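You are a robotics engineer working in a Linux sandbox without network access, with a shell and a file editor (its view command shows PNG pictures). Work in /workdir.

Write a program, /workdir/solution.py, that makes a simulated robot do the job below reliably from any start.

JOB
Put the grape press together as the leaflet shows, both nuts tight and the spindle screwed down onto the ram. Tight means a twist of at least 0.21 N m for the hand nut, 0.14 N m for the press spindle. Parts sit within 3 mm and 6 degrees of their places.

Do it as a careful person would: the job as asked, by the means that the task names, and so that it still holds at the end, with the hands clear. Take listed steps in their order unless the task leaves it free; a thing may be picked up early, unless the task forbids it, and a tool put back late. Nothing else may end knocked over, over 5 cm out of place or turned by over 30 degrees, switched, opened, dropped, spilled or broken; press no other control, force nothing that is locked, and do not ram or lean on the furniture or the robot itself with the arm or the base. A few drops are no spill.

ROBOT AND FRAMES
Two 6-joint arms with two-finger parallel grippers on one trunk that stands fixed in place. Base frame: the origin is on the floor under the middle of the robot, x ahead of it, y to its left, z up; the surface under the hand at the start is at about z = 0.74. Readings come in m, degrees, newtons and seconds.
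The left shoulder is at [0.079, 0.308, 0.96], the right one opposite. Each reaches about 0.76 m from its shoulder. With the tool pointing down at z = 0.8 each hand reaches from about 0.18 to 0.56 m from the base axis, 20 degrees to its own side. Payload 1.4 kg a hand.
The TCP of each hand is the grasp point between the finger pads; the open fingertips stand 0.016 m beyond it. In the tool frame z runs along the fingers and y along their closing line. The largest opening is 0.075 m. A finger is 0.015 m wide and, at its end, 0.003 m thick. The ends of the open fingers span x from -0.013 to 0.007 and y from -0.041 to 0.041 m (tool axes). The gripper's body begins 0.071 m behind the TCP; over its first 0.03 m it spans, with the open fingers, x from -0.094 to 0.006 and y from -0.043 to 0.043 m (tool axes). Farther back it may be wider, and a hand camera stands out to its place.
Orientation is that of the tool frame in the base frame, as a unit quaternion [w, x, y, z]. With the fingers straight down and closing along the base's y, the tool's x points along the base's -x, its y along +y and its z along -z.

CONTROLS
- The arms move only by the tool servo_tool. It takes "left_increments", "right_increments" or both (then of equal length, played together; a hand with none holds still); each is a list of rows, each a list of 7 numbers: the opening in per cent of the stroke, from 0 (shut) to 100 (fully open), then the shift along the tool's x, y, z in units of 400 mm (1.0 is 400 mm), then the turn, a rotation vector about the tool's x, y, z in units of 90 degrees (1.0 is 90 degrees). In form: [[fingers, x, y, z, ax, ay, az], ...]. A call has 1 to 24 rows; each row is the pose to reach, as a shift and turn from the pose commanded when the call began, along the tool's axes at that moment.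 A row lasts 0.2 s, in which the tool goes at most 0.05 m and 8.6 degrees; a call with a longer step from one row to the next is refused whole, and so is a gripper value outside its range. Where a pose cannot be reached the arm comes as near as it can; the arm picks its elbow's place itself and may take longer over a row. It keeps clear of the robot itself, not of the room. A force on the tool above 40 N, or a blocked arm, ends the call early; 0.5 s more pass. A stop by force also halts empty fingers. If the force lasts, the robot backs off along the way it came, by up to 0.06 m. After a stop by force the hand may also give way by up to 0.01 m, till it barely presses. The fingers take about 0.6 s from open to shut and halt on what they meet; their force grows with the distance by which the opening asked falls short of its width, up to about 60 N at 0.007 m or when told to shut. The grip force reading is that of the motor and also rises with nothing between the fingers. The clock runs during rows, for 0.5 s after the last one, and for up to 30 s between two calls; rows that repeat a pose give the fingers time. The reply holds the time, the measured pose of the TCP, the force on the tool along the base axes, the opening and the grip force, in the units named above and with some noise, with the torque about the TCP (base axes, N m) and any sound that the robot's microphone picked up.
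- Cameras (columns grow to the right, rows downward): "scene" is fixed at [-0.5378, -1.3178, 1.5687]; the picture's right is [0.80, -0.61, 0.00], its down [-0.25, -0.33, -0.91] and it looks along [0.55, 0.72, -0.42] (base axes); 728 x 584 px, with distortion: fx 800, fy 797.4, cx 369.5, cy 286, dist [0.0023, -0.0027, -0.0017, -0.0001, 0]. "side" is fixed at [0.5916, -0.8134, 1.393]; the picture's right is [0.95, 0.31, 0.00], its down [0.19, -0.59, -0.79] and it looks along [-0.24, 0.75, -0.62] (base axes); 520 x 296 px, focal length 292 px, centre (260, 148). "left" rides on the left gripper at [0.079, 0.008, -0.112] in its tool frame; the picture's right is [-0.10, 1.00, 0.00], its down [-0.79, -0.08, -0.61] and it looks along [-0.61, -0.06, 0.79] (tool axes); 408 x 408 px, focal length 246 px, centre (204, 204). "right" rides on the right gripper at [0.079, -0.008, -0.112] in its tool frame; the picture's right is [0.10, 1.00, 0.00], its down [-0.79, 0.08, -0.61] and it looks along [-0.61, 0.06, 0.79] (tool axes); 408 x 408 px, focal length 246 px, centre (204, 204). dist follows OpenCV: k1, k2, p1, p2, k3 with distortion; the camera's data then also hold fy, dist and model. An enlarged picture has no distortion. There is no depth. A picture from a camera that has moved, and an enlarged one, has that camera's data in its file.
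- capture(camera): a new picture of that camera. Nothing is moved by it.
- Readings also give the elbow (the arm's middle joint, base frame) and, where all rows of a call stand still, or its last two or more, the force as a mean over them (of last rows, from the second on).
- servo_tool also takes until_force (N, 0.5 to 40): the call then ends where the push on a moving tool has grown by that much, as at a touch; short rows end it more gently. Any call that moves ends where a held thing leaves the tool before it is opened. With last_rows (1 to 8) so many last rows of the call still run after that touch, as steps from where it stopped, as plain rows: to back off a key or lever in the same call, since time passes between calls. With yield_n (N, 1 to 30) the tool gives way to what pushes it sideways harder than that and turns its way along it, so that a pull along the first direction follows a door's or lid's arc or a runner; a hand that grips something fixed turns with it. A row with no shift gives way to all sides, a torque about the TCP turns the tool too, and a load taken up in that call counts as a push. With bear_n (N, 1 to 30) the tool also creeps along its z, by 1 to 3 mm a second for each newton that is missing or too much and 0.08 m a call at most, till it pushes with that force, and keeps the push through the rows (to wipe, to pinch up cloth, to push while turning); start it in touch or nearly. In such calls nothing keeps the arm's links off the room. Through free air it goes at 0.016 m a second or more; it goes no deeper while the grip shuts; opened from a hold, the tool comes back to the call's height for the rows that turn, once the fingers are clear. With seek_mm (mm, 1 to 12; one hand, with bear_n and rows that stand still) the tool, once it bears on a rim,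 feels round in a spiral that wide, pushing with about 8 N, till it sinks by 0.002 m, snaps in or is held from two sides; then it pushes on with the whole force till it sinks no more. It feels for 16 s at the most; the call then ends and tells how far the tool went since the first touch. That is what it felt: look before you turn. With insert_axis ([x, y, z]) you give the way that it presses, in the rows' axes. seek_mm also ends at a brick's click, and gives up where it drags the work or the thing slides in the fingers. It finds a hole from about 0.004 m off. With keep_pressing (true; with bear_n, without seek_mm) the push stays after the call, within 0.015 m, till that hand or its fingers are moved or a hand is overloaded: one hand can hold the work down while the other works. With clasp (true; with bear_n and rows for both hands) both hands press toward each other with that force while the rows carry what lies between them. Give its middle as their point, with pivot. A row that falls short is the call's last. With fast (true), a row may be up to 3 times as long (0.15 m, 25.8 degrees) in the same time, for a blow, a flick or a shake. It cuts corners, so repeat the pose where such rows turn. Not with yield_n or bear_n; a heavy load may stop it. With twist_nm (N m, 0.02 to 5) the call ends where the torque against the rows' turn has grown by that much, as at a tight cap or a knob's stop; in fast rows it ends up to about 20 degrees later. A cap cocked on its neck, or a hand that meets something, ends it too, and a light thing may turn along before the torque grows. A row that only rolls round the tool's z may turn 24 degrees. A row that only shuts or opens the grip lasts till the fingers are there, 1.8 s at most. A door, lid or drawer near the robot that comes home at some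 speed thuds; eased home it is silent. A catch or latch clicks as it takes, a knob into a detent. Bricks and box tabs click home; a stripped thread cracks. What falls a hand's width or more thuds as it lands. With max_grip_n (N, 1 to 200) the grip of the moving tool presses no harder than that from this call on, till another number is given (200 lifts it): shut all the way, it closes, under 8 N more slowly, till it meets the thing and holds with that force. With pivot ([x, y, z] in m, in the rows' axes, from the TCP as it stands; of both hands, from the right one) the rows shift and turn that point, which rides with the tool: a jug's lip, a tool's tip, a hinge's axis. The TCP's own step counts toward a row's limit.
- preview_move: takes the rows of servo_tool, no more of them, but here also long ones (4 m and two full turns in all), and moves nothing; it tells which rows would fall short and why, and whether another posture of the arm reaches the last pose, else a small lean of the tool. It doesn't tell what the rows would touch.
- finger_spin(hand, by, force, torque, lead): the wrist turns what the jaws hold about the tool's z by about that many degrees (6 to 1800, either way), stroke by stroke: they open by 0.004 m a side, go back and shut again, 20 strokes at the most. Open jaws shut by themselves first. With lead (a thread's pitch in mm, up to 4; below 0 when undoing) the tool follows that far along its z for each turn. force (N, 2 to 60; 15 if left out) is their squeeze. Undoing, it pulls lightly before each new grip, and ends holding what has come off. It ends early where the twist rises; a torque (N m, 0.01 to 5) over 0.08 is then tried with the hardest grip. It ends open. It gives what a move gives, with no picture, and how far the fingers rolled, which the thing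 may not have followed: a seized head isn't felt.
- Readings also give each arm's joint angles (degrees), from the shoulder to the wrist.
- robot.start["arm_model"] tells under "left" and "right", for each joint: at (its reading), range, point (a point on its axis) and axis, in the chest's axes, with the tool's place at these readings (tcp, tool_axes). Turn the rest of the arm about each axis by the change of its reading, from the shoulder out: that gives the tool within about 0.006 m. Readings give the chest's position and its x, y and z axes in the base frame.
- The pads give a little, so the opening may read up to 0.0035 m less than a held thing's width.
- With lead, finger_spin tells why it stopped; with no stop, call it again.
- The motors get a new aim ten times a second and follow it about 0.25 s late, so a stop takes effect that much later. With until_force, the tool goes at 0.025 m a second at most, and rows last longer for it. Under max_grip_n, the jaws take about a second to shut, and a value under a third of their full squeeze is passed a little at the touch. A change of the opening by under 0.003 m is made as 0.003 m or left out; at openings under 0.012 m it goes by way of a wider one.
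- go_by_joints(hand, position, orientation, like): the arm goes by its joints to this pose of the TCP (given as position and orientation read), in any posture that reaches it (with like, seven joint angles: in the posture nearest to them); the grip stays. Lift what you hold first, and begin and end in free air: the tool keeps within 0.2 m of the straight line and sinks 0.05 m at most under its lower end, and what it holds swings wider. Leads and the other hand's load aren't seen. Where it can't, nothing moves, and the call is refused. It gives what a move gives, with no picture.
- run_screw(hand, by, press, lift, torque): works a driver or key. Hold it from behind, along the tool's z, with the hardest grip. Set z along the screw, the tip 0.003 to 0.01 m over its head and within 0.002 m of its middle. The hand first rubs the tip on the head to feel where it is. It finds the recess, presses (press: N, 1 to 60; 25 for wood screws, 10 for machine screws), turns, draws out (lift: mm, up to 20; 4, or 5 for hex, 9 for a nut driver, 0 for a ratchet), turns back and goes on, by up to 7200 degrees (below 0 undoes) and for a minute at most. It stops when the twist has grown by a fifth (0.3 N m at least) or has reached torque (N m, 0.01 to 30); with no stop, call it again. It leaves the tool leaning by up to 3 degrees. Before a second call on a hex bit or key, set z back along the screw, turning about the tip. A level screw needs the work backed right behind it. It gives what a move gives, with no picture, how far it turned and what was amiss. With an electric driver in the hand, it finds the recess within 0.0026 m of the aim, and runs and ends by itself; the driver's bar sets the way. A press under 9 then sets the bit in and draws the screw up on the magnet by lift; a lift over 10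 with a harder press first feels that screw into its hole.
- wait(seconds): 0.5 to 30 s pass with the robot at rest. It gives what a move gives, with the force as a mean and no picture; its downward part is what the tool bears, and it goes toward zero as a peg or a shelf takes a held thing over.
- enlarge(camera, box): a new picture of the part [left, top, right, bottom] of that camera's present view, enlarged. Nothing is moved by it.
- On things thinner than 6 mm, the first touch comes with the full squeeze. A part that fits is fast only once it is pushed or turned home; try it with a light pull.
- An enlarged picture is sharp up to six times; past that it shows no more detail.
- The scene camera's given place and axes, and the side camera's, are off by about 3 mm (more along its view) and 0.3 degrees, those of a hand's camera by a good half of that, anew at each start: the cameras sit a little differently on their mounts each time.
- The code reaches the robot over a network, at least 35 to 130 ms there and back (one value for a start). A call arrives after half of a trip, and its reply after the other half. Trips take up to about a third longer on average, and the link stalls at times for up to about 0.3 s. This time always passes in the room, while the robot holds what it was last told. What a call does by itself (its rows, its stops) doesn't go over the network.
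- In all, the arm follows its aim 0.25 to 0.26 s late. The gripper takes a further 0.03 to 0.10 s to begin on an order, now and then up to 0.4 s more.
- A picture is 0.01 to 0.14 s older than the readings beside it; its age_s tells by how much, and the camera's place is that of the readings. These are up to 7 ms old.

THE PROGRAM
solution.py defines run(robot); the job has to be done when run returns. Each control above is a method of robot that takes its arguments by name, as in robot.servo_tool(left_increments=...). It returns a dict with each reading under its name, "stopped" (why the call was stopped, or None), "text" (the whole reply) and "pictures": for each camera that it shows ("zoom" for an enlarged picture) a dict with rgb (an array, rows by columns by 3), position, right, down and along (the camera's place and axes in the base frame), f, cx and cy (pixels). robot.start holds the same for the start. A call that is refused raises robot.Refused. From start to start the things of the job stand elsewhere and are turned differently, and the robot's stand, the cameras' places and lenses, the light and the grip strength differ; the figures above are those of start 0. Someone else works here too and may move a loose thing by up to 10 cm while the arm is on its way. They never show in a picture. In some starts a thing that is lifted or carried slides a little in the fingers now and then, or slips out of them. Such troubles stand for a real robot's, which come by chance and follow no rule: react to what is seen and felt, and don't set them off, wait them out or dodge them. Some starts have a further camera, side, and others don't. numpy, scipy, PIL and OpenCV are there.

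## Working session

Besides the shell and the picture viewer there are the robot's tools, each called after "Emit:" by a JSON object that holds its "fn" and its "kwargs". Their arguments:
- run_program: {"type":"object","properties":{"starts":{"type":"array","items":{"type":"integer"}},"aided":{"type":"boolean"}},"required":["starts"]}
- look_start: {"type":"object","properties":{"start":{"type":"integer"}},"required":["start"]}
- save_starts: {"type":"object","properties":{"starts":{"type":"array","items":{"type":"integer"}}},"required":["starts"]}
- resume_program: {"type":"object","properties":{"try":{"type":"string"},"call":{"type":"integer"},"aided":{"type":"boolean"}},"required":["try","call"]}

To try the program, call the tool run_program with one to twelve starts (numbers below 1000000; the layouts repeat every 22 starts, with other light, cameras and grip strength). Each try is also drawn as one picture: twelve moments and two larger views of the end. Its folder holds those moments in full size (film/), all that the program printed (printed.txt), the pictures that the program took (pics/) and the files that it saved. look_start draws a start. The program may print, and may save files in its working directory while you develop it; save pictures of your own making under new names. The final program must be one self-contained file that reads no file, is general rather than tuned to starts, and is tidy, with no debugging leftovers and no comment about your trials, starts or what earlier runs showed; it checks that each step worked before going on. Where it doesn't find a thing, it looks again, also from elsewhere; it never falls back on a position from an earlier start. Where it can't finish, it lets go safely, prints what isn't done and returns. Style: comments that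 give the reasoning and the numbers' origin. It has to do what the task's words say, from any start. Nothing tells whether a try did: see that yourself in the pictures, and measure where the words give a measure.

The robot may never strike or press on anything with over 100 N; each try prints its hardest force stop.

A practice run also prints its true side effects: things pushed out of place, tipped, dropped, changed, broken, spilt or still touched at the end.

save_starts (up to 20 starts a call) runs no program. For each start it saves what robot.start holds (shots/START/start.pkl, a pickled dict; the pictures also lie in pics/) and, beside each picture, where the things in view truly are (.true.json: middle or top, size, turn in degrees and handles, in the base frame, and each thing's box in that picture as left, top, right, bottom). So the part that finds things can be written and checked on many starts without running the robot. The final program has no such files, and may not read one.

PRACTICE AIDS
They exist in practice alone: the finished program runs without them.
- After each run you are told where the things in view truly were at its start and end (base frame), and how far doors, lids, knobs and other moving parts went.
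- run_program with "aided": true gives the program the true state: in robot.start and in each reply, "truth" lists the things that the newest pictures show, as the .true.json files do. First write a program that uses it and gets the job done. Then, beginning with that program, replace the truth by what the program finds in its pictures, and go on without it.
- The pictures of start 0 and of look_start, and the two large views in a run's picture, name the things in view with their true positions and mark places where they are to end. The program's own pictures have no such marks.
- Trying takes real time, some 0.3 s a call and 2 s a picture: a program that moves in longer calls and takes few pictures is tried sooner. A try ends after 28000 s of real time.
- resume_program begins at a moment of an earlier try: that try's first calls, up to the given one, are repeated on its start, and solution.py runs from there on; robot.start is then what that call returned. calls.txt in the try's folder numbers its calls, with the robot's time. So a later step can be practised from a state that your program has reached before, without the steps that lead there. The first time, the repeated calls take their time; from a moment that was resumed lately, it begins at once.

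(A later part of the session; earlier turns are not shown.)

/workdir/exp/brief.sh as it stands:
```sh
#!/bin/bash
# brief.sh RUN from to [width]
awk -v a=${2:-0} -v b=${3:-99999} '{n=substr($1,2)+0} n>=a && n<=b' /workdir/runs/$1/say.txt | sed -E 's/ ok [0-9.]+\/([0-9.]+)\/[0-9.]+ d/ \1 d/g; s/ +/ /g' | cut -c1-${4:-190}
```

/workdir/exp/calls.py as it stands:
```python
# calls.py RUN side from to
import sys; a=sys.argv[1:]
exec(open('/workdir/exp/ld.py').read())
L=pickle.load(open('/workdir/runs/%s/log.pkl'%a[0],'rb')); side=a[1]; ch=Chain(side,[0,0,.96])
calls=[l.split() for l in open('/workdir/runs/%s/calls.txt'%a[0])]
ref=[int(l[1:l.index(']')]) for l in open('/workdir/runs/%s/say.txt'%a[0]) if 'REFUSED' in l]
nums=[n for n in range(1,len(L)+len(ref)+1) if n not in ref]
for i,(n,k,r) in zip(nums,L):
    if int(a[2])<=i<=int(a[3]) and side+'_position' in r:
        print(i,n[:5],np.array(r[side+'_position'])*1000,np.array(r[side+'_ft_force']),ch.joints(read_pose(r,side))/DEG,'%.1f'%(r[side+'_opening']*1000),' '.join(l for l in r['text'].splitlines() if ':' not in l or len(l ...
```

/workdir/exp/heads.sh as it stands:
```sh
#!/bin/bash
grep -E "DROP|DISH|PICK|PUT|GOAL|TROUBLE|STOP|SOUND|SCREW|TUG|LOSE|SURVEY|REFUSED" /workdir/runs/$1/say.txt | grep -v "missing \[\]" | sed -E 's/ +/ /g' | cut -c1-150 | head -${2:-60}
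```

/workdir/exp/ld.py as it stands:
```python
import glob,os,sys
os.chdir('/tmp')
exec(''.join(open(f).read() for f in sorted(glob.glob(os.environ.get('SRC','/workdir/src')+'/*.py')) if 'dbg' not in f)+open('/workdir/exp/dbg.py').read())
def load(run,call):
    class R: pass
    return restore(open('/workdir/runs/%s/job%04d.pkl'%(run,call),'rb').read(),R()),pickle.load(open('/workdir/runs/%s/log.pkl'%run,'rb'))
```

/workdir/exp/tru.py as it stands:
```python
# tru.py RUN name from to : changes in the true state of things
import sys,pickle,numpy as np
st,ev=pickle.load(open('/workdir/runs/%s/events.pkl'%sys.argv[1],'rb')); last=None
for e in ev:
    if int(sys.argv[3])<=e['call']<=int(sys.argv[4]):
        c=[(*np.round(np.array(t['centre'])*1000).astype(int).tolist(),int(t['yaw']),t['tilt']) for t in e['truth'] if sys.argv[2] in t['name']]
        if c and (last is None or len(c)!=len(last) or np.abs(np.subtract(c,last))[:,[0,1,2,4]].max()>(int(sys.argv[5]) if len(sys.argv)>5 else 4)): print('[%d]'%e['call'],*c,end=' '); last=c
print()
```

```bash
cd /workdir && exp/brief.sh 038_start63 335 396 200 | grep -v travel | sed -E 's/study pan/st pan/; s/z:(stap|half)[^m]*miss/miss/' | cut -c1-150 | head -34; echo; exp/brief.sh 038_start63 1160 1200 200 | cut -c1-150 | head -32
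```

```text
[337] st pan 0.90 d1.4, half 0.88 d1.5, z:pan 0.81 d0.2, miss(-1.0 0.3 0.1|0.3 0.1 -0.3) err[ 2.4 0.2 -0.4] t0
[338] DISH True 0.2 1.1 0.9
[338] SURVEY missing []
[341] st pan 0.87 d2.9, dish 1.00 d0.9, z:pan 0.85 d0.2, z:dish 1.00 d0.1 miss(-0.8 0.4 -0.4|-0.0 0.1 -0.0) err[-0.1 0.6 -0.9] t0
[341] DISH False 0.8 0.2 1.1
[341] SURVEY missing []
[341] GOAL staple
[341] SURVEY missing []
[341] PICK right staple at [ 305.1 -130. 758.6] cost 0.3 t=513
[345] study stap 0.96 d0.3, z:stap 0.95 d0.2 tilt0
[348] settle (2.9 2.3 3.4|0.7 -0.4 0.2) 2 (0.0 -0.7 2.1|0.1 -0.2 -0.1)
[350] study stap 0.95 d0.2, z:stap 0.94 d0.2 tilt0
[350] settle (-0.6 -0.3 1.5|0.2 -0.2 -0.0) 0 (-0.6 -0.3 1.5|0.2 -0.2 -0.0)
[351] settle (-0.1 0.5 -0.2|-0.1 -0.1 0.2) 0 (-0.1 0.5 -0.2|-0.1 -0.1 0.2)
[355] study stap 0.99 d1.1, z:stap 1.00 d0.1 tilt0
[355] held (-7.0 -0.1 5.2|-88.6 -0.3 -156.6) open 31.1 tilt 30
[355] PUT right staple pan [565.2 -34.9 807.8] t=530
[359] st pan 0.92 d3.1, stap 0.96 d0.3, miss(-2.9 11.6 51.8|0.4 -0.2 0.1) err[ 0.1 1.7 -0.5] t1
[362] TROUBLE something holds the right arm up
[365] SURVEY missing []
[365] GOAL staple
[365] PUT right staple pan [565.2 -34.8 807.8] t=548
[368] st pan 0.83 d0.3, stap 0.98 d0.2, miss(-7.1 9.3 50.1|0.2 0.3 -0.2) err[ 0.4 1.6 -1.3] t1
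[369] settle (2.2 -0.3 3.1|0.2 -0.5 -0.2) 0 (2.2 -0.3 3.1|0.2 -0.5 -0.2)
[371] st pan no 0.04/0.65/0.83 d0.0, stap 0.94 d0.1, miss(-1.3 1.6 29.5|0.4 0.3 -0.1) err[ 0. 2.7 -1.9] t2
[374] creep [ 0. -0. 8.] 3 lag -2.0 (-0.8 0.9 -2.0|-0.0 0.3 0.0)
[376] st pan no 0.01/1.00/0.70 d0.0, stap 0.99 d0.2, miss(0.7 0.2 23.3|-0.1 -0.1 -0.0) err[ 0.3 2.1 -2. ] t2
[380] settle (0.2 -0.7 1.7|-0.1 0.1 0.0) 4 (-0.3 -0.1 0.4|-0.2 -0.1 0.3)
[386] creep [ 0.1 -0. 26. ] 6 lag 14.1 (1.6 0.4 14.1|0.3 -0.5 0.2)
[386] lower False (1.6 0.4 13.1|0.3 -0.5 0.2)
[388] settle (0.4 0.5 0.1|0.0 0.0 -0.1) 0 (0.4 0.5 0.1|0.0 0.0 -0.1)
[390] st pan no 0.04/0.77/0.69 d0.0, stap 0.93 d0.1, miss(-0.0 0.1 32.9|-0.1 -0.1 -0.1) err[ 1. 3.1 -2.5] t2
[393] creep [ 0. -0. 8.] 3 lag 3.8 (0.7 -0.3 3.8|0.2 -0.3 -0.0)
[394] TROUBLE the right arm doesn't reach

[1160] settle (-0.3 3.6 1.7|0.6 -0.9 0.1) 2 (0.4 -0.7 3.2|0.4 -0.2 0.2)
[1163] creep [ 0. -0. 8.] 3 lag -1.1 (0.6 -1.1 -1.1|-0.2 0.1 -0.1)
[1165] study cros 0.97 d0.6, spin 0.81 d0.1, z:cros 0.97 d0.4, z:spin 0.86 d0.1 miss(-0.5 0.0 11.9|0.0 -0.1 0.0) err[-1.5 -1.3 -0.1] t1
[1169] creep [ 0.1 -0. 12. ] 4 lag 1.1 (0.4 -0.6 1.1|-0.3 -0.2 -0.1)
[1169] lower True (0.4 -0.6 0.1|-0.3 -0.2 -0.1)
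[1171] TROUBLE the right arm doesn't reach
[1172] TROUBLE the right arm doesn't reach
[1172] SURVEY missing []
[1172] GOAL spindle
[1172] SURVEY missing []
[1172] TROUBLE the right arm finds no clear way
[1176] SURVEY missing []
[1176] GOAL spindle
[1176] SURVEY missing []
[1179] travel 3 (1.0 -0.7 2.5|-1.2 -0.8 0.2)
[1179] SCREW left spindle lean 50 [ 15. -90.] t=1831
[1182] travel 3 (-1.5 0.8 -3.9|0.3 0.5 0.1)
[1184] study spin 0.70 d3.9, z:spin no 0.96/0.63/0.90 d0.0 tilt36
[1187] settle (0.2 -0.1 3.4|0.2 -0.4 0.1) 2 (0.5 0.9 -0.7|0.1 0.2 0.2)
[1189] study spin no 0.96/0.66/0.73 d0.0, z:spin no 0.96/0.60/0.74 d0.0 tilt36
[1189] LOSE spindle [488.4 -34.7 920.9]
[1189] TROUBLE the spindle isn't seen where it should be
[1190] SURVEY missing ['spindle']
[1190] GOAL spindle
[1192] travel 2 (0.5 0.9 4.2|0.4 0.1 -0.0)
[1193] travel 1 (1.8 3.4 -0.9|0.7 -0.1 0.2)
[1195] fallen spindle 11s (655, 24, 802, 23) (652, 26, 800, 23) true (510, -29, 916, 36)
[1196] confirm spindle False 0.83/0.73/0.99 z 0.65/0.95 e0.58 [660. 24. 803.] tilt 27 [ 149.7 52.5 -113.1] 
[1197] travel 1 (0.8 -2.4 3.3|-1.3 -0.4 0.7)
[1199] travel 2 (0.2 -0.6 -0.4|0.5 0.4 -0.8)
```

```bash
cd /workdir && exp/brief.sh 038_start63 1100 1160 200 | grep -E "PICK|PUT|held" | cut -c1-120; python3 exp/calls.py 038_start63 right 1163 1180 | cut -c1-150; python3 exp/tru.py 038_start63 spindle 1160 1300 | tail -1 | cut -c1-500; echo; python3 exp/calls.py 038_start63 right 357 363 | cut -c1-150;  python3 exp/calls.py 038_start63 right 390 397 | cut -c1-150; exp/heads.sh 038_start63 200 | awk '{n=substr($1,2)+0} n>=1196' | grep -v GOAL | cut -c1-120
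```

```text
[1129] PICK right spindle at [ 492.1 -314.2 754.4] cost 2.5 t=1707
[1150] held (0.9 -0.5 -2.0|0.0 -1.7 0.9) open 11.1 tilt 35
[1150] PUT right spindle crossbar [487.8 -30.1 879.8] t=1773
1163 go_by [469.5 -14.2 935.7] [-0.6 -1.1  0.6] [ 53.5  42.2 116.2 -81.4  70.3  -9.3] 11.1 
1166 go_by [469.4 -13.6 931.5] [-1.2 -1.5  0.1] [ 53.6  43.  115.8 -81.9  70.6  -9.4] 11.1 
1167 go_by [469.7 -14.1 928.7] [-0.7 -0.4  0.8] [ 53.5  43.4 116.  -82.3  70.4  -9. ] 11.1 
1168 go_by [469.6 -15.5 925.6] [-0.4 -1.5 -0.2] [ 53.4  44.4 115.9 -84.3  70.6 -10.2] 11.1 
1169 go_by [470.1 -15.2 924.3] [-1.9 -1.1 -0.1] [ 53.4  44.7 115.7 -84.4  70.6 -10.2] 11.1 
1170 go_by [469.6 -14.7 924.6] [-0.3  0.5 -0.7] [ 53.5  44.7 115.7 -84.6  70.6 -10.6] 11.1 
1171 servo [469.3 -14.8 924.6] [-0.1 -0.6 -0.8] [ 53.5  44.7 115.7 -84.6  70.7 -10.5] 22.9 
1172 go_by [469.1 -14.5 925.2] [-0.2 -0.5  0.2] [ 53.6  44.6 115.8 -84.5  70.6 -10.5] 22.9 
1173 servo [468.  -16.3 955.2] [ 1.1  0.8 -0.3] [ 53.5  38.5 116.5 -78.1  70.6 -10.5] 22.9 
1174 go_by [467.8 -16.  955.7] [-0.5 -0.5 -0.6] [ 53.6  38.5 116.5 -78.3  70.5 -10.6] 22.9 
1175 servo [437.3  -5.1 956.5] [ 0.3  1.4 -1.1] [ 57.9  37.9 119.  -83.6  74.3 -13.4] 22.9 
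1176 servo [426.7 -12.6 990.4] [ 0.8  0.3 -0.4] [ 58.6  31.  121.6 -81.7  75.  -14.5] 22.9 
1177 servo [ 518.1 -121.5 1014.9] [-0.7  0.3 -0.2] [ 39.4  23.5 118.4 -56.6  63.2 -12.2] 22.9 
1178 servo [ 514.1 -413.5 1016.5] [-0.1 -0.8 -1.5] [ -0.8   7.9 112.6  -2.7  38.1  -7.5] 22.9 
1179 servo [ 162.5 -486.7 1036.2] [1.1 0.5 0.1] [-60.2 -14.6 103.5  77.    1.3  -0.1] 22.9 
1180 servo [ 162.4 -486.8 1036.5] [-1.   0.3 -0.3] [-60.2 -14.6 103.5  77.1   1.3  -0.1] 22.9 
[1163] (491, -20, 933, 89, 1) [1182] (510, -29, 916, 69, 36) [1215] (507, -26, 941, 69, 37) [1219] (492, -20, 958, 63, 2) [1222] (491, -19, 938, 64, 1) [1227] (491, -19, 931, 64, 2) [1242] (492, -21, 920, 65, 0) [1272] (492, -21, 915, 111, 0) 

357 servo [553.  -18.9 905.8] [-2.  -1.7 -1.6] [32.4 58.8 35.6 59.5 17.4 32.8] 31.1 
360 servo [566.9 -13.3 889.7] [-2.1 -2.3 -1.1] [32.2 64.6 28.5 60.1 17.4 32.7] 31.1 
361 go_by [561.5 -17.3 878.1] [ 2.5  2.  -0.4] [32.2 64.  31.8 59.2 17.5 32.5] 31.1 
362 go_by [569.2 -14.1 904.3] [-0.5 -0.3  1. ] [32.  63.1 28.4 60.1 17.5 32.3] 31.1 
363 go_by [567.6 -14.5 895.8] [-1.   0.6 -1.4] [32.1 63.1 30.3 59.  17.6 32.3] 31.1 
391 go_by [563.2 -13.4 882.4] [-1.7 -0.5  0. ] [32.2 65.4 28.  60.8 16.6 31.6] 31.1 
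392 go_by [563.2 -13.4 880.3] [3.8 2.9 0.4] [32.3 64.8 29.9 59.5 17.1 31.7] 31.1 
393 go_by [564.  -14.1 885.3] [-1.9 -1.6  0.8] [32.1 64.  30.4 59.3 16.7 31.7] 31.1 
394 servo [563.7 -13.1 895.5] [-2.3 -1.1 -1.8] [32.2 64.6 26.8 61.9 16.7 31.8] 31.1 
395 go_by [564.3 -12.5 895.7] [-1.7 -0.7 -0.5] [32.2 64.8 26.5 61.9 16.6 31.8] 31.1 
396 servo [564.3 -12.5 895.9] [-0.8 -0.5 -1.4] [32.2 64.9 26.3 62.  16.6 31.8] 31.1 
397 servo [555.3 -18.2 905.3] [1.7 1.3 1. ] [32.2 61.8 29.7 62.8 16.7 31.7] 31.1 
[1202] PICK left spindle at [500.2 -35.3 919.1] cost 0.8 t=1893
[1217] PUT left spindle crossbar [487.5 -30. 879.7] t=1937
[1245] SCREW left spindle lean 50 [ 15. -90.] t=1964
[1345] STOP stopped in row 15 (left hand): the held thing left the tool; the commanded pose is now the measured one
```

```bash
cd /workdir && exp/brief.sh 038_start45 868 884 170 | grep -vE "SURVEY|GOAL"; python3 exp/tru.py 038_start45 spindle 0 900 | tail -1 | cut -c1-200; echo; exp/brief.sh 038_start49 1250 1272 170| grep -vE "SURVEY|GOAL"; python3 exp/tru.py 038_start49 spindle 0 1280 | tail -1| cut -c1-400; echo; exp/brief.sh 038_start59 70 125 170 | grep -vE "SURVEY|GOAL|settle|travel"; python3 exp/calls.py 038_start59 left 82 96 | cut -c1-150
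```

```text
[872] study pan 1.00 d0.3, nut 0.95 d0.1, z:pan 0.99 d0.1, z:nut 0.88 d0.1 miss(-0.1 0.6 -0.0|-0.0 0.4 -0.0) err[-0.2 -0. -1.1] t0
[873] travel 1 (-2.3 1.5 0.5|0.8 0.4 0.3)
[873] PICK right spindle at [ 557.1 -235.2 755.2] cost 0.5 t=1493
[875] travel 2 (1.9 -1.2 0.0|-0.1 0.0 0.1)
[876] LOSE spindle [ 556.9 -235.3 755.2]
[877] study spin GONE 1.00/0.31/0.33 d0.0 tilt73
[877] TROUBLE the spindle isn't seen where it should be
[880] travel 2 (-0.2 -0.8 -1.8|0.3 0.3 -0.3)
[882] fallen spindle 8s (530, -203, 757, 72) (534, -202, 755, 75) (515, -203, 762, 62) true (537, -203, 756, 73)
[883] confirm spindle True 1.00/0.99/0.99 z 0.85/0.98 e0.80 [ 534. -209. 755.] tilt 73 [-2.7 -5.9 -1.5] 
[883] PICK right spindle at [ 534.6 -208.8 754. ] cost 0.8 t=1510
[884] travel 1 (-3.2 0.7 -2.1|0.0 0.7 0.2)
[4] (559, -228, 757, 77, 73) [472] (541, -219, 757, 141, 73) [479] (537, -203, 756, 130, 73) [898] (537, -204, 812, 130, 73) 

[1250] study spin 0.94 d0.1, z:spin 0.92 d0.3 miss(-13.6 -8.1 10.2|0.6 -0.9 0.0)
[1251] settle (1.6 1.6 2.8|0.5 -0.4 -0.2) 0 (1.6 1.6 2.8|0.5 -0.4 -0.2)
[1253] study spin 0.92 d0.1, z:spin 0.93 d0.2 miss(-16.8 -10.2 9.1|0.2 -0.5 -0.0)
[1255] settle (3.4 2.1 3.5|0.8 -0.6 -0.2) 1 (2.1 0.7 1.4|0.4 -0.3 -0.1)
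[1257] study spin 0.96 d0.1, z:spin 0.92 d0.1 miss(-2.3 -2.4 3.4|0.2 -0.6 -0.0)
[1259] creep [0. 0. 7.] 2 lag 0.9 (0.6 0.9 0.9|0.2 -0.2 0.1)
[1259] lower True (0.6 0.9 -0.1|0.2 -0.2 0.1)
[1264] study spin no 1.00/0.59/0.99 d0.0, z:spin no 1.00/0.73/0.99 d0.0 miss(-0.0 -0.9 -0.3|-0.2 0.2 -0.0)
[1264] LOSE spindle [430. 5.8 757.1]
[1264] TROUBLE the spindle isn't seen where it should be
[1267] travel 2 (0.4 0.8 0.5|-0.4 -0.2 -0.4)
[1269] travel 2 (0.2 -1.6 -1.4|-0.3 0.5 0.0)
[1271] fallen spindle 15s (566, 95, 909, 75) (547, 52, 891, 43) (570, 58, 933, 125) true (428, 0, 756, 73)
[1272] confirm spindle True 1.00/0.91/0.99 z 0.89/0.98 e0.88 [434. -5. 751.] tilt 71 [ 6. -4.6 -4.8] 
[1272] PICK left spindle at [433.5 -4.1 752.4] cost 0.4 t=1842
[4] (516, -399, 757, 33, 73) [1244] (516, -399, 782, 34, 73) [1248] (419, 1, 775, 31, 70) [1255] (421, 3, 761, 29, 71) [1262] (428, 0, 756, -12, 73) 

[73] confirm basket half True 1.00/0.90/0.98 z 0.96/0.97 e0.96 [179. 813. 784.] tilt 1 [ 8.3 -1.4 1.7] 
[74] confirm spacer tube False 0.94/0.99/0.97 z 0.68/0.97 e0.56 [-244. 543. 750.] tilt 90 [-165.2 -23.3 -62.2] 
[75] confirm spacer tube True 0.93/0.92/0.94 z 0.92/0.94 e0.90 [-76. 567. 813.] tilt 1 [3.2 1. 1.1] 
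[76] confirm spacer tube True 0.98/0.88/0.95 z 0.92/0.95 e0.90 [-49. 633. 813.] tilt 1 [4.1 2. 1.2] 
[76] TUG left [266.1 332.9 740.4] -140.80111239370567 [1. 0.1 0. ]
[80] study pan 0.89 d3.1, z:pan 0.89 d0.1 tilt0
[83] study pan 0.89 d0.6, z:pan 0.88 d0.2 tilt0
[93] STOP stopped in row 1 (left hand): the arm was blocked; the commanded pose is now the measured one
[93] TROUBLE the left arm was stopped: stopped in row 1 (left hand): the arm was blocked; the commanded pose is now the measured one
[97] TUG left [266.2 333.2 740.3] -140.7786350201077 [1. 0.1 0. ]
[100] study pan 0.85 d3.3, z:pan 0.85 d0.2 tilt0
[104] study pan 0.90 d0.7, z:pan 0.90 d0.3 tilt0
[125] study pan 0.89 d3.3, z:pan 0.89 d0.0 tilt0
84 go_by [328.3 378.5 824.1] [-0.5 -0.5  0. ] [ -8.4   5.2 158.1 -15.7 -55.1 -50.9] 34.2 
85 servo [340.2 403.3 805.3] [-0.6  0.3  0.3] [ -1.4  13.4 158.1 -30.3 -50.9 -42.5] 34.2 
86 servo [341.4 404.4 805.1] [-1.1 -0.9  0.2] [ -1.2  13.9 158.3 -31.8 -50.8 -41.6] 9.9 
87 servo [342.3 404.2 805. ] [-9.3 -3.4  7. ] [ -1.2  14.1 158.3 -32.1 -50.8 -41.7] 9.9 chest axes: [[1.0, 0.0, 0.0003], [0.0, 1.0, 0.0002], [-0.0003,
88 servo [343.  404.2 805.4] [-12.2  -3.3   5.2] [ -1.2  14.  158.1 -31.9 -50.8 -41.6] 9.9 chest axes: [[1.0, 0.0, 0.0003], [0.0, 1.0, 0.0002], [-0.00
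89 servo [343.7 404.3 805.3] [-14.   -6.8   7.1] [ -1.1  14.1 158.1 -32.1 -50.5 -41.4] 9.9 chest axes: [[1.0, 0.0, 0.0004], [0.0, 1.0, 0.0003], [-0.00
90 servo [344.5 403.  805.9] [-15.4  -5.3   4.5] [ -1.7  14.3 157.9 -32.1 -51.2 -41.8] 9.9 chest axes: [[1.0, 0.0, 0.0004], [0.0, 1.0, 0.0002], [-0.00
91 servo [345.2 403.  805.7] [-19.8  -6.5   7.5] [ -1.5  14.3 157.8 -31.8 -51.  -41.9] 9.9 chest axes: [[1.0, 0.0, 0.0005], [0.0, 1.0, 0.0002], [-0.00
92 servo [346.1 402.4 806.1] [-20.8  -6.8   6.8] [ -1.7  14.2 157.3 -31.  -51.1 -42.1] 9.9 chest axes: [[1.0, 0.0, 0.0006], [0.0, 1.0, 0.0003], [-0.00
93 servo [348.4 402.4 805.2] [ 0.3 -1.1 -0.4] [ -1.7  14.7 156.5 -30.2 -51.  -42.3] 9.9 stopped in row 1 (left hand): the arm was blocked; the command
94 go_by [348.1 403.  805.2] [0.5 0.  1.4] [ -1.6  14.8 156.5 -30.2 -51.2 -42.3] 9.9 
95 servo [348.2 402.8 805.2] [ 0.  -0.4  1.4] [ -1.6  14.8 156.4 -30.1 -51.2 -42.4] 21.7 
96 servo [335.2 378.6 821.4] [ 0.1  0.7 -0.5] [ -7.9   7.1 156.8 -16.5 -54.5 -50.7] 21.7 
```

```bash
cd /workdir && wc -l src/*.py && grep -n "DBG" src/*.py; cat build.sh; cat exp/dbg.py | head -80
```

```text
   123 src/a_math.py
   292 src/b_arm.py
   355 src/c_shapes.py
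   319 src/d_vision.py
   138 src/e_kinds.py
   124 src/f_belief.py
   587 src/g_world.py
   308 src/h_plan.py
   405 src/i_work.py
   347 src/j_job.py
  2998 total
src/g_world.py:338:            DBG(thing, fit, slid)
#!/bin/bash
cd /workdir; cat src/*.py "$@" > solution.py; python3 -m pyflakes solution.py 2>/dev/null | head; python3 -c "import ast;ast.parse(open('/workdir/solution.py').read())"


# ======== development hooks
import pickle,time,traceback,sys
np.set_printoptions(precision=1,suppress=True,linewidth=200)
_L=open('say.txt','w'); G={'pic':0,'call':0,'t':0,'truth':[]}
def say(*a): print('[%d]'%G['call'],*a,file=_L,flush=True)
def v6(s): return '(%s|%s)'%(' '.join('%.1f'%(x/MM) for x in s[:3]),' '.join('%.1f'%(x/DEG) for x in s[3:]))
NAMES={'press pan':PAN,'strainer dish':DISH,'basket half':HALF,'brass staple':STAPLE,'spacer tube':TUBE,'press ram':RAM,'crossbar':BAR,'hand nut':NUT,'press spindle':SPINDLE,'spacer holder':TUBE_STAND,'press parts holder':HOLDER,'press leaflet':LEAFLET}
CEN={PAN:(0,-14,85),HALF:(32,0,42.5),LEAFLET:(0,159,-19.5)}
def centre(kind,pose): return apply(pose,np.array(CEN[kind])*MM if kind in CEN else kind.shape.middle)
class Spy:
    def __init__(s,r): s.r=r; s.start=r.start; s.log=[]; s.Refused=r.Refused
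    def __getattr__(s,n):
        def f(**k):
            G['call']+=1
            if time.time()-G.setdefault('t0',time.time())>3400: raise KeyboardInterrupt('time cap')
            try: r=getattr(s.r,n)(**k)
            except s.Refused as e: say('REFUSED',n,e); raise
            G['last']=r; G['t']=r.get('time_s',G['t'])
            if r.get('pictures') and 'truth' in r: t=r['truth']; G['truth']=t['things'] if isinstance(t,dict) else t
            if r.get('pictures'):
                p=next(iter(r['pictures'].values())); G['npic']=G.get('npic',-1)+1; G.setdefault('pics',[]).append((G['npic'],{a:b for a,b in p.items() if a!='rgb'},k.get('box'),G['call']))
            if r.get('stopped'): say('STOP',r['stopped'])
            snd=[l for l in r.get('text','').splitlines() if 'sound' in l.lower() or 'heard' in l.lower()]
            if snd: say('SOUND',snd)
            s.log.append((n,k,{a:b for a,b in r.items() if a not in('pictures','truth')})); return r
        return f
def wrapm(cls,name,before=None,after=None):
    f=getattr(cls,name)
    def g(s,*a,**k):
        if before: before(s,*a,**k)
        r=f(s,*a,**k)
        if after: after(s,r,*a,**k)
        return r
    setattr(cls,name,g)
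def tr(thing):
    c=[t for t in G['truth'] if NAMES.get(t['name']) is thing.kind]
    return min(c,key=lambda t:norm(centre(thing.kind,thing.pose)-t['centre'])) if c else None
def flush_pic():
    if G.get('im') is not None and G.get('drawn'): cv2.imwrite('ov%04d.jpg'%G['imcall'],G['im'],[cv2.IMWRITE_JPEG_QUALITY,85])
    G['im']=None
def _pic(s,view,camera,points=None):
    flush_pic(); G['im']=cv2.resize(view.rgb.astype('u1')[...,::-1],None,fx=1.5,fy=1.5,interpolation=cv2.INTER_CUBIC); G['imcall']=G['call']; G['drawn']=0; G['zoom']=points is not None
wrapm(World,'picture',after=_pic)
def status(fit,im,k=1.5):
    v=fit.view; k=len(im)/v.size[1]; o=fit.shape.outline(inv(fit.pose)[:3,3]); p,l=o[:2]; ok=v.inside(v.project(apply(fit.pose,p)))
    if fit.hidden: ok&=~fit.hidden(l)
    if ok.sum()<2: return
    px,nr,_=trace(v,fit.pose,o.only(ok)); off,cl=v.edges_near(px,nr,2)
    for u,o,c in zip((px+.5)*k-.5,off,cl): cv2.circle(im,tuple((u*16).round().astype(int)),16,(0,255,0) if c>.25 and abs(o)<1.3 else (255,128,0) if c>.25 else (0,0,255),-1,cv2.LINE_AA,4)
def _fit(s,fit,view,camera,thing,*a,**k): G['fit']=fit; G.setdefault('fits',[]).append(fit)
wrapm(World,'fit',after=_fit)
_track=World.track
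def track(s,view,camera,thing):
    G['fit']=None; G['fits']=[]; b=inv(camera.pose)@thing.pose; r=_track(s,view,camera,thing); f=G['fit']
    if f is not None and f.pixels>0:
        status(f,G['im']); G['drawn']=1
        if thing in G.get('watch',()) or r is False:
            G.setdefault('notes',[]).append('%s%s %s %.2f/%.2f/%.2f d%.1f'%('z:' if G['zoom'] else '',thing.kind.name.split()[-1][:4],{True:'ok',False:'GONE',None:'no'}[r],f.share,f.support,f.colour,norm(apply(inv(camera.pose)@thing.pose,thing.shape.middle)-apply(b,thing.shape.middle))/MM))
    return r
World.track=track
_study=Worker.glance
def study(s,thing,place=None,*a,**k):
    G['watch']=[thing]+([place.owner] if place and place.owner else []); G['notes']=[]
    try: return _study(s,thing,place,*a,**k)
    finally:
        o=''; t=tr(thing)
        if place:
            o='miss'+v6(place.miss(thing)); tp=place.owner and tr(place.owner)
            if t and tp:
                R=turn(-Z*tp['yaw']*DEG)[:3,:3]; e=place.owner.pose[:3,:3].T@(centre(thing.kind,thing.pose)-centre(place.owner.kind,place.owner.pose))-R@np.subtract(t['centre'],tp['centre']); o+=' err%s t%s'%(e/MM,t['tilt'])
        elif t: o='tilt%s'%t['tilt']
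        say('  study',', '.join(G['notes']),o); G['watch']=[]; flush_pic()
Worker.glance=study
def lean(T): return math.acos(-T[2,2])/DEG
wrapm(Worker,'grasp',lambda s,t,g:say('PICK',s.arm.side,t.kind.name,'at',t.middle/MM,'cost %.1f'%g.cost,'t=%.0f'%G['t']))
wrapm(Job,'centre_basket',None,lambda s,r,a:say('DISH',r,*['%.1f'%(s.aside(g)/MM) for g in s.steps[0]+s.steps[1] if s.world.sitter(g)]))
wrapm(Worker,'pick',None,lambda s,r,t,g:say(' held',v6(step_to(g.square.pose,t.grip.pose)),'open %.1f'%(s.arm.opening/MM),'tilt %.0f'%lean(s.hand.pose)))
wrapm(Worker,'put',lambda s,t,p,*a,**k:say('PUT',s.arm.side,t.kind.name,p.owner and p.owner.kind.name,p.pose[:3,3]/MM,'t=%.0f'%G['t']))
```

```bash
cd /workdir && cat src/a_*.py src/b_arm.py
```

```text
import collections
import contextlib
import itertools
import math
from functools import cached_property
from typing import NamedTuple

import cv2
import numpy as np
from numpy.lib.stride_tricks import sliding_window_view
from scipy.sparse.csgraph import shortest_path
from scipy.spatial import KDTree

# ---------------------------------------------------------------------------
# Poses: 4 x 4 matrices, metres and radians unless a name says otherwise
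# ---------------------------------------------------------------------------
MM = 0.001
DEG = math.pi / 180
X, Y, Z = np.eye(3)


def unit(v):
    v = np.asarray(v, float)
    return v / np.maximum(np.linalg.norm(v, axis=-1, keepdims=True), 1e-12)


def norm(v):
    return float(np.linalg.norm(v))


def lengths(v):
    return np.sqrt(np.einsum("...i,...i", v, v))


def wrap(angle):
    return (angle + math.pi) % math.tau - math.pi


def shift(x=0.0, y=0.0, z=0.0):
    T = np.eye(4)
    T[:3, 3] = x, y, z
    return T


def turn(vector, about=None):
    """The turn by a rotation vector, about the origin or about a given point."""
    T = np.eye(4)
    T[:3, :3] = cv2.Rodrigues(np.asarray(vector, float))[0]
    if about is not None:
        T[:3, 3] = about - T[:3, :3] @ about
    return T


def turn_of(T):
    """The rotation vector of a pose."""
    R = T[:3, :3]
    v = np.array([R[2, 1] - R[1, 2], R[0, 2] - R[2, 0], R[1, 0] - R[0, 1]]) / 2
    if norm(v) < 1e-3 and np.trace(R) < 0:
        return cv2.Rodrigues(np.ascontiguousarray(R))[0].ravel()
    return unit(v) * math.atan2(norm(v), (np.trace(R) - 1) / 2)


def inv(T):
    U = np.eye(4)
    U[:3, :3] = T[:3, :3].T
    U[:3, 3] = -T[:3, :3].T @ T[:3, 3]
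    return U


def apply(T, points):
    return np.asarray(points, float) @ T[:3, :3].T + T[:3, 3]


def nudged(T, step):
    """T shifted by step[:3] and turned about its own origin by step[3:], both along the base axes."""
    return shift(*step[:3]) @ turn(step[3:], T[:3, 3]) @ T


def gap(A, B):
    """The step that nudges A onto B."""
    return np.r_[B[:3, 3] - A[:3, 3], turn_of(B @ inv(A))]


def moved(T, step):
    """T shifted by step[:3] and turned by step[3:], both along its own axes."""
    return T @ shift(*step[:3]) @ turn(step[3:])


def step_to(A, B):
    """The step that moves A onto B."""
    D = inv(A) @ B
    return np.r_[D[:3, 3], turn_of(D)]


def adjoint(T):
    """Turns a small step along T's own axes into the same motion, told in the frame that T is given in."""
    A = np.zeros((6, 6))
    A[:3, :3] = A[3:, 3:] = T[:3, :3]
    A[:3, 3:] = np.cross(T[:3, 3], T[:3, :3].T).T
    return A


def spread(mm, degrees):
    """The covariance of a step. Either value may be one number or one for each axis."""
    return np.diag(np.r_[np.ones(3) * mm * MM, np.ones(3) * degrees * DEG] ** 2)


def ramp(value, zero, one):
    return np.clip((value - zero) / (one - zero), 0, 1)


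def placed(x, y, z, yaw=0.0):
    return shift(x, y, z) @ turn(Z * yaw)


def yaw_of(T):
    return math.atan2(T[1, 0], T[0, 0])


def swing(a, b):
    """The shortest rotation vector that takes direction a to direction b."""
    c = np.cross(a, b)
    return unit(c) * math.atan2(norm(c), np.dot(a, b))


# ---------------------------------------------------------------------------
# The arms. Link lengths and joint ranges are those of robot.start["arm_model"], put in one
# form for both sides: yaw, three pitches, wrist yaw and roll.
# ---------------------------------------------------------------------------
SHOULDER = np.array([0.06, 0.3, 0.0])       # the left yaw axis, from the chest
SHOULDER_OFFSET, UPPER_ARM, WRIST_LINK = 0.02, 0.264, 0.074
FOREARM = np.array([-0.06, 0.0, 0.245])
WRIST_TO_TCP = np.array([0.044, 0.0, 0.1663])
# The yaw is kept to the front, and the elbow (straight at 14 degrees) always a little bent.
LOWEST = np.array([-135, -86, 27, -86, -84, -116]) * DEG
HIGHEST = np.array([135, 116, 172, 86, 84, 116]) * DEG
SPARE_RANGE = 2 * DEG   # the joints go this much farther
# How far each joint's friction lets it stand from its command, as the readings show.
PLAY = np.array([0.2, 0.8, 0.5, 0.45, 0.45, 0.47]) * DEG
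STIR = 0.04 * DEG                                   # less than this, a joint isn't asked to move
STIFFNESS = np.array([80, 80, 80, 10, 10, 10])      # N m per radian, from how far a push bends the arm
FRICTION_FORCE = 20                                 # N; a reading above this is no longer the joints' friction
STROKE = 0.075
ROW_SHIFT, ROW_TURN, MOST_ROWS = 0.048, 8.4 * DEG, 24   # just within what servo_tool takes

# A finger's sections as the cameras show them, in mm in the tool frame: z, front x, back x, thickness.
FINGER = np.array([[16, 6, -5, 2.5], [0, 6.5, -14.5, 4.5], [-20, 8, -32.5, 9.5], [-52, 6, -60, 22]])


def spins(axis, angles):
    """A stack of poses, turned about base axis 0, 1 or 2."""
    i, j = (axis + 1) % 3, (axis + 2) % 3
    T = np.tile(np.eye(4), np.shape(angles) + (1, 1))
    T[..., i, i] = T[..., j, j] = np.cos(angles)
    T[..., j, i] = np.sin(angles)
    T[..., i, j] = -T[..., j, i]
    return T


def finger_balls():
    """Balls (x, y, z, radius) that fill the finger on the +y side of a shut gripper."""
    balls = []
    for z in (14.5, 10.5, 6, 0, -7, -15, -24, -35, -47):
        front, back, thick = (np.interp(-z, -FINGER[:, 0], FINGER[:, k]) for k in (1, 2, 3))
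        count = math.ceil((front - back - thick) / max(4.0, 0.7 * thick)) + 1
        balls += [(x, thick / 2, z, thick / 2) for x in np.linspace(front - thick / 2, back + thick / 2, count)]
    return np.array(balls + [(-68, 10, -52, 10), (-84, 10, -52, 10)]) * MM


def body_balls(sign):
    """Balls for the gripper's body, its roll motor, and the camera on its stalk."""
    balls = [(x, y, -76, 17) for x in (-8, -32, -56, -80) for y in (-40, -14, 14, 40)]
    balls += [(-44, 0, z, 35) for z in (-105, -135)]
    balls += [(x, 4 * sign, -123, 7) for x in range(0, 71, 14)] + [(86, 8 * sign, -121, 14)]
    return np.array(balls) * MM


FINGER_BALLS = finger_balls()
FINGERS = 2 * len(FINGER_BALLS)
LINK_BALLS = {1: np.array([(0, 0, z, 45) for z in (120, 180)] + [(0, 0, 264, 55)]) * MM,
              2: np.array([(-55, 0, 20, 52)] + [(-60, 0, z, 34) for z in (75, 115, 155, 195)] + [(-60, 0, 245, 45)]) * MM,
              3: np.array([(0, 0, 74, 40), (-45, 0, 70, 36)]) * MM}
# The shoulder's housing and the upper arm, as preview_move guards them: x, lowest z, highest z and radius of a rod.
OWN_LINKS = np.array([(15, -110, 14, 56), (8, -18, 264, 41)]) * MM


class Chain:
    """The geometry of one arm. Every method takes single values or stacks of them."""

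    def __init__(self, side, chest):
        self.sign = 1 if side == "left" else -1
        self.base = np.asarray(chest, float) + SHOULDER * [1, self.sign, 1]
        self.body = body_balls(self.sign)

    def frames(self, q):
        """The frame of each joint, then that of the tool."""
        q = np.asarray(q)
        offsets = self.base, X * SHOULDER_OFFSET, Z * UPPER_ARM, FOREARM, Z * WRIST_LINK, 0 * Z
        frames, T = [], np.eye(4)
        for k, (axis, offset) in enumerate(zip((2, 1, 1, 1, 0, 2), offsets)):
            T = T @ shift(*offset) @ spins(axis, q[..., k])
            frames.append(T)
        return frames + [T @ shift(*WRIST_TO_TCP)]

    def tool(self, q):
        return self.frames(q)[-1]

    def jacobian(self, q):
        """How the TCP shifts and the tool turns (base axes) with each joint."""
        frames = self.frames(q)
        axes = [T[:3, axis] for T, axis in zip(frames, (2, 1, 1, 1, 0, 2))]
        return np.array([np.r_[np.cross(a, frames[-1][:3, 3] - T[:3, 3]), a] for a, T in zip(axes, frames)]).T

    def joints(self, T):
        """The elbow-up joints for a tool pose. Out of reach, the elbow comes out straight."""
        R = T[..., :3, :3]
        wrist = T[..., :3, 3] - R @ WRIST_TO_TCP - self.base
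        yaw = np.arctan2(wrist[..., 1], wrist[..., 0])
        L = spins(2, -yaw)[..., :3, :3] @ R
        pitch = np.arctan2(L[..., 0, 2], L[..., 2, 2]) % math.tau
        sideways = -np.arcsin(np.clip(L[..., 1, 2], -1, 1))
        roll = np.arctan2(L[..., 1, 0], L[..., 1, 1])
        out = np.hypot(wrist[..., 0], wrist[..., 1]) - SHOULDER_OFFSET - WRIST_LINK * np.sin(pitch)
        up = wrist[..., 2] - WRIST_LINK * np.cos(pitch)
        a, b = UPPER_ARM, norm(FOREARM)
        bend = np.arccos(np.clip((out ** 2 + up ** 2 - a * a - b * b) / (2 * a * b), -1, 1))
        shoulder = np.arctan2(out, up) - np.arctan2(b * np.sin(bend), a + b * np.cos(bend))
        elbow = bend + math.atan2(-FOREARM[0], FOREARM[2])
        return np.stack([yaw, shoulder, elbow, pitch - shoulder - elbow, sideways, roll], axis=-1)

    def balls(self, q, opening):
        """Centres and radii of balls that fill the arm: first the fingers, then the body, then the links."""
        frames = self.frames(q)
        finger = FINGER_BALLS + [0, opening / 2, 0, 0]
        groups = [(frames[-1], np.vstack([finger, finger * [1, -1, 1, 1], self.body]))]
        groups += [(frames[k], balls) for k, balls in LINK_BALLS.items()]
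        centres = [balls[:, :3] @ np.swapaxes(T[..., :3, :3], -1, -2) + T[..., None, :3, 3] for T, balls in groups]
        return np.concatenate(centres, axis=-2), np.concatenate([balls[:, 3] for _, balls in groups])

    def folded(self, q):
        """How far the gripper's body and camera are from the arm's own shoulder and upper arm."""
        frames, rooms = self.frames(q), []
        for frame, (x, low, high, radius) in zip(frames, OWN_LINKS):
            T = np.linalg.inv(frame) @ frames[-1]
            points = self.body[:, :3] @ np.swapaxes(T[..., :3, :3], -1, -2) + T[..., None, :3, 3] - X * x
            points[..., 2] -= np.clip(points[..., 2], low, high)
            rooms.append((lengths(points) - self.body[:, 3] - radius).min(axis=-1))
        return np.minimum(*rooms)


def slack(q):
    """How far the joint nearest to an end of its range is from it; below zero, the pose is out of reach."""
    return np.minimum(q - LOWEST, HIGHEST - q).min(axis=-1)


def row_lengths(poses):
    """The steps from pose to pose, as shares of the longest row."""
    steps = np.array([gap(A, B) for A, B in zip(poses, poses[1:])])
    return np.maximum(lengths(steps[:, :3]) / ROW_SHIFT, lengths(steps[:, 3:]) / ROW_TURN)


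def read_pose(reply, side):
    w, *v = unit(reply[side + "_orientation"])
    return shift(*reply[side + "_position"]) @ turn(unit(v) * 2 * math.atan2(norm(v), w))


class Trouble(Exception):
    """A step didn't work out. The job takes stock and tries it again."""


class Arm(Chain):
    """Drives one arm to joint values as they are read, making up for the joints' friction and sag.

    A joint stays put while its command lies within a band round it, and trails at that band's end when
    it moves. The band's middle and half width (play) are learnt as the arm works.
    """

    def __init__(self, robot, side):
        super().__init__(side, robot.start["chest position"])
        self.robot, self.side = robot, side
        self.note(robot.start)
        self.command = self.read.copy()
        self.width = STROKE                  # the opening asked for
        self.weight, self.lever = 0.0, 0 * Z
        self.forget()

    def forget(self):
        self.band = np.c_[np.zeros(6), PLAY]
        self.band_doubt = np.tile(np.diag([0.3 * DEG, 0.2 * DEG]) ** 2, (6, 1, 1))

    def note(self, reply):
        self.read = read_pose(reply, self.side)
        self.q = self.joints(self.read)
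        self.angles = list(reply[self.side + "_joint angles"])
        self.opening = reply[self.side + "_opening"]
        self.force = norm(reply[self.side + "_ft_force"])
        self.torque = np.array(reply[self.side + "_ft_torque"])

    def arrived(self, reply, command, expected=()):
        """Takes in the reply to a move. True if it was stopped for an `expected` reason; other stops are Trouble."""
        self.note(reply)
        # A row that falls short, as of the robot's own body, is the call's last.
        stopped = reply["stopped"] or ("out of reach" in reply["text"] and "out of reach")
        self.command = self.read.copy() if stopped else command     # as the robot has it
        if stopped and not any(reason in stopped for reason in expected):
            raise Trouble(f"the {self.side} arm was stopped: {stopped}")
        return bool(stopped)

    def send(self, poses, widths=None, **options):
        """Commands the poses, a row each. With twist_nm: True if a knob stood fast, so that the twist grew or the pads slipped."""
        plan = list(zip(poses, widths or [self.width] * len(poses)))
        for first in range(0, len(plan), MOST_ROWS):
            part = plan[first:first + MOST_ROWS]
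            steps = [(inv(self.command) @ T, width) for T, width in part]
            rows = [[100 * width / STROKE, *(D[:3, 3] / 0.4), *(turn_of(D) / (90 * DEG))] for D, width in steps]
            reply = self.robot.servo_tool(**{self.side + "_increments": np.array(rows).tolist()}, **options)
            command, self.width = part[-1]
            if self.arrived(reply, command, ("torque grew", "left the tool") if "twist_nm" in options else ()):
                return True
        return False

    def rows_through(self, commands):
        """Poses through the joint commands, as few as the length of a row allows."""
        poses, q = [self.command], self.joints(self.command)
        for goal in commands:
            for count in itertools.count(1):
                more = list(self.tool(np.linspace(q, goal, count + 1)[1:]))
                if row_lengths(poses[-1:] + more).max() <= 1:
                    break
            poses, q = poses + more, goal
        return poses[1:]

    def carry(self, mass, point=(0, 0, 0)):
        """Tells the arm what it bears from now on, and where in the tool frame."""
        self.weight, self.lever = 9.81 * mass, np.array(point)
        self.band_doubt[1:4, 0, 0] += (0.2 * DEG) ** 2

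    def sag(self, q):
        """How far the command has to lie from each joint for it to be in the middle of its band."""
        lift = np.r_[Z, np.cross(self.tool(q)[:3, :3] @ self.lever, Z)] * self.weight
        return self.band[:, 0] + lift @ self.jacobian(q) / STIFFNESS

    def lead(self, path):
        """Commands for a joint path, each at the end of the band toward which its joint moves."""
        play = self.band[:, 1]
        ahead = np.clip(self.joints(self.command) - self.q - self.sag(self.q), -play, play)
        commands, last = [], self.q
        for q in path:
            moving = np.abs(q - last) > STIR
            ahead = np.where(moving, play * np.sign(q - last), ahead)
            if not commands:
                commands.append(last + self.sag(last) + ahead)      # takes up the play, so all joints start together
            last = np.where(moving, q, last)
            commands.append(last + self.sag(last) + ahead)
        return np.clip(commands, LOWEST - SPARE_RANGE, HIGHEST + SPARE_RANGE)

    def follow(self, path, **options):
        """Moves along a joint path."""
        far = min(1.0, norm(path[-1] - self.q) / (60 * DEG))
        self.band_doubt += far * np.diag([0.2 * DEG, 0.08 * DEG]) ** 2
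        poses = self.rows_through(self.lead(path))
        return self.send(poses + poses[-1:], **options)

    def jump(self, command):
        """A short step by joints: it is truer than rows are, and doesn't build on the last command."""
        T = self.tool(command)
        half = turn_of(T) / 2
        quaternion = [math.cos(norm(half)), *(unit(half) * math.sin(norm(half))).tolist()]
        try:
            reply = self.robot.go_by_joints(hand=self.side, position=T[:3, 3].tolist(), orientation=quaternion,
                                            like=self.angles)
        except self.robot.Refused:
            self.send(self.rows_through([command]))
        else:
            self.arrived(reply, T)

    def step(self, q):
        """One jump toward joint values. How far each joint gets tells where its band ends."""
        before, command = self.q, self.lead([q])[-1]
        self.jump(command)
        way = np.sign(q - before) * (np.abs(q - before) > STIR)
        # A joint that didn't stir has its band's end a little farther still.
        stuck = (self.q - before) * way < 0.75 * STIR
        surprise = command - self.q - self.sag(self.q) - way * (self.band[:, 1] - 2 * STIR * stuck)
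        for k in np.flatnonzero(way):
            h, P = np.array([1, way[k]]), self.band_doubt[k] + np.diag([0.05 * DEG, 0.01 * DEG]) ** 2
            gain = P @ h / (h @ P @ h + (0.13 * DEG) ** 2)
            self.band[k] += gain * surprise[k]
            self.band_doubt[k] = P - np.outer(gain, h @ P)
        self.band[:, 1] = np.clip(self.band[:, 1], 0.3 * PLAY, 3 * PLAY)

    def settle(self, q, within, tip=(0, 0, 0)):
        """Corrects in free air until `tip` (tool frame) is read that near its place, sideways.

        Height counts half as much, and a turn by a lever of 0.04 m.
        """
        goal, sizes = self.tool(q) @ shift(*tip), []
        for _ in range(6):
            error = gap(self.read @ shift(*tip), goal)
            sizes.append(max(norm(error[:2]), abs(error[2]) / 2, 0.04 * norm(error[3:])))
            # A joint that breaks loose may overshoot once; an arm that is held up stays far off.
            stuck = len(sizes) > 2 and min(sizes[-3:]) > max(4 * MM, within, 0.7 * sizes[-3])
            if stuck or self.force > FRICTION_FORCE:
                self.forget()
                raise Trouble(f"something holds the {self.side} arm up")
            if sizes[-1] < within:
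                break
            self.step(q)

    def relax(self):
        """Puts the command in the middle of the friction band, so that the arm pushes on nothing."""
        self.jump(self.q + self.sag(self.q))

    def fingers(self, width, **options):
        self.send([self.command], [min(width, STROKE)], **options)
```

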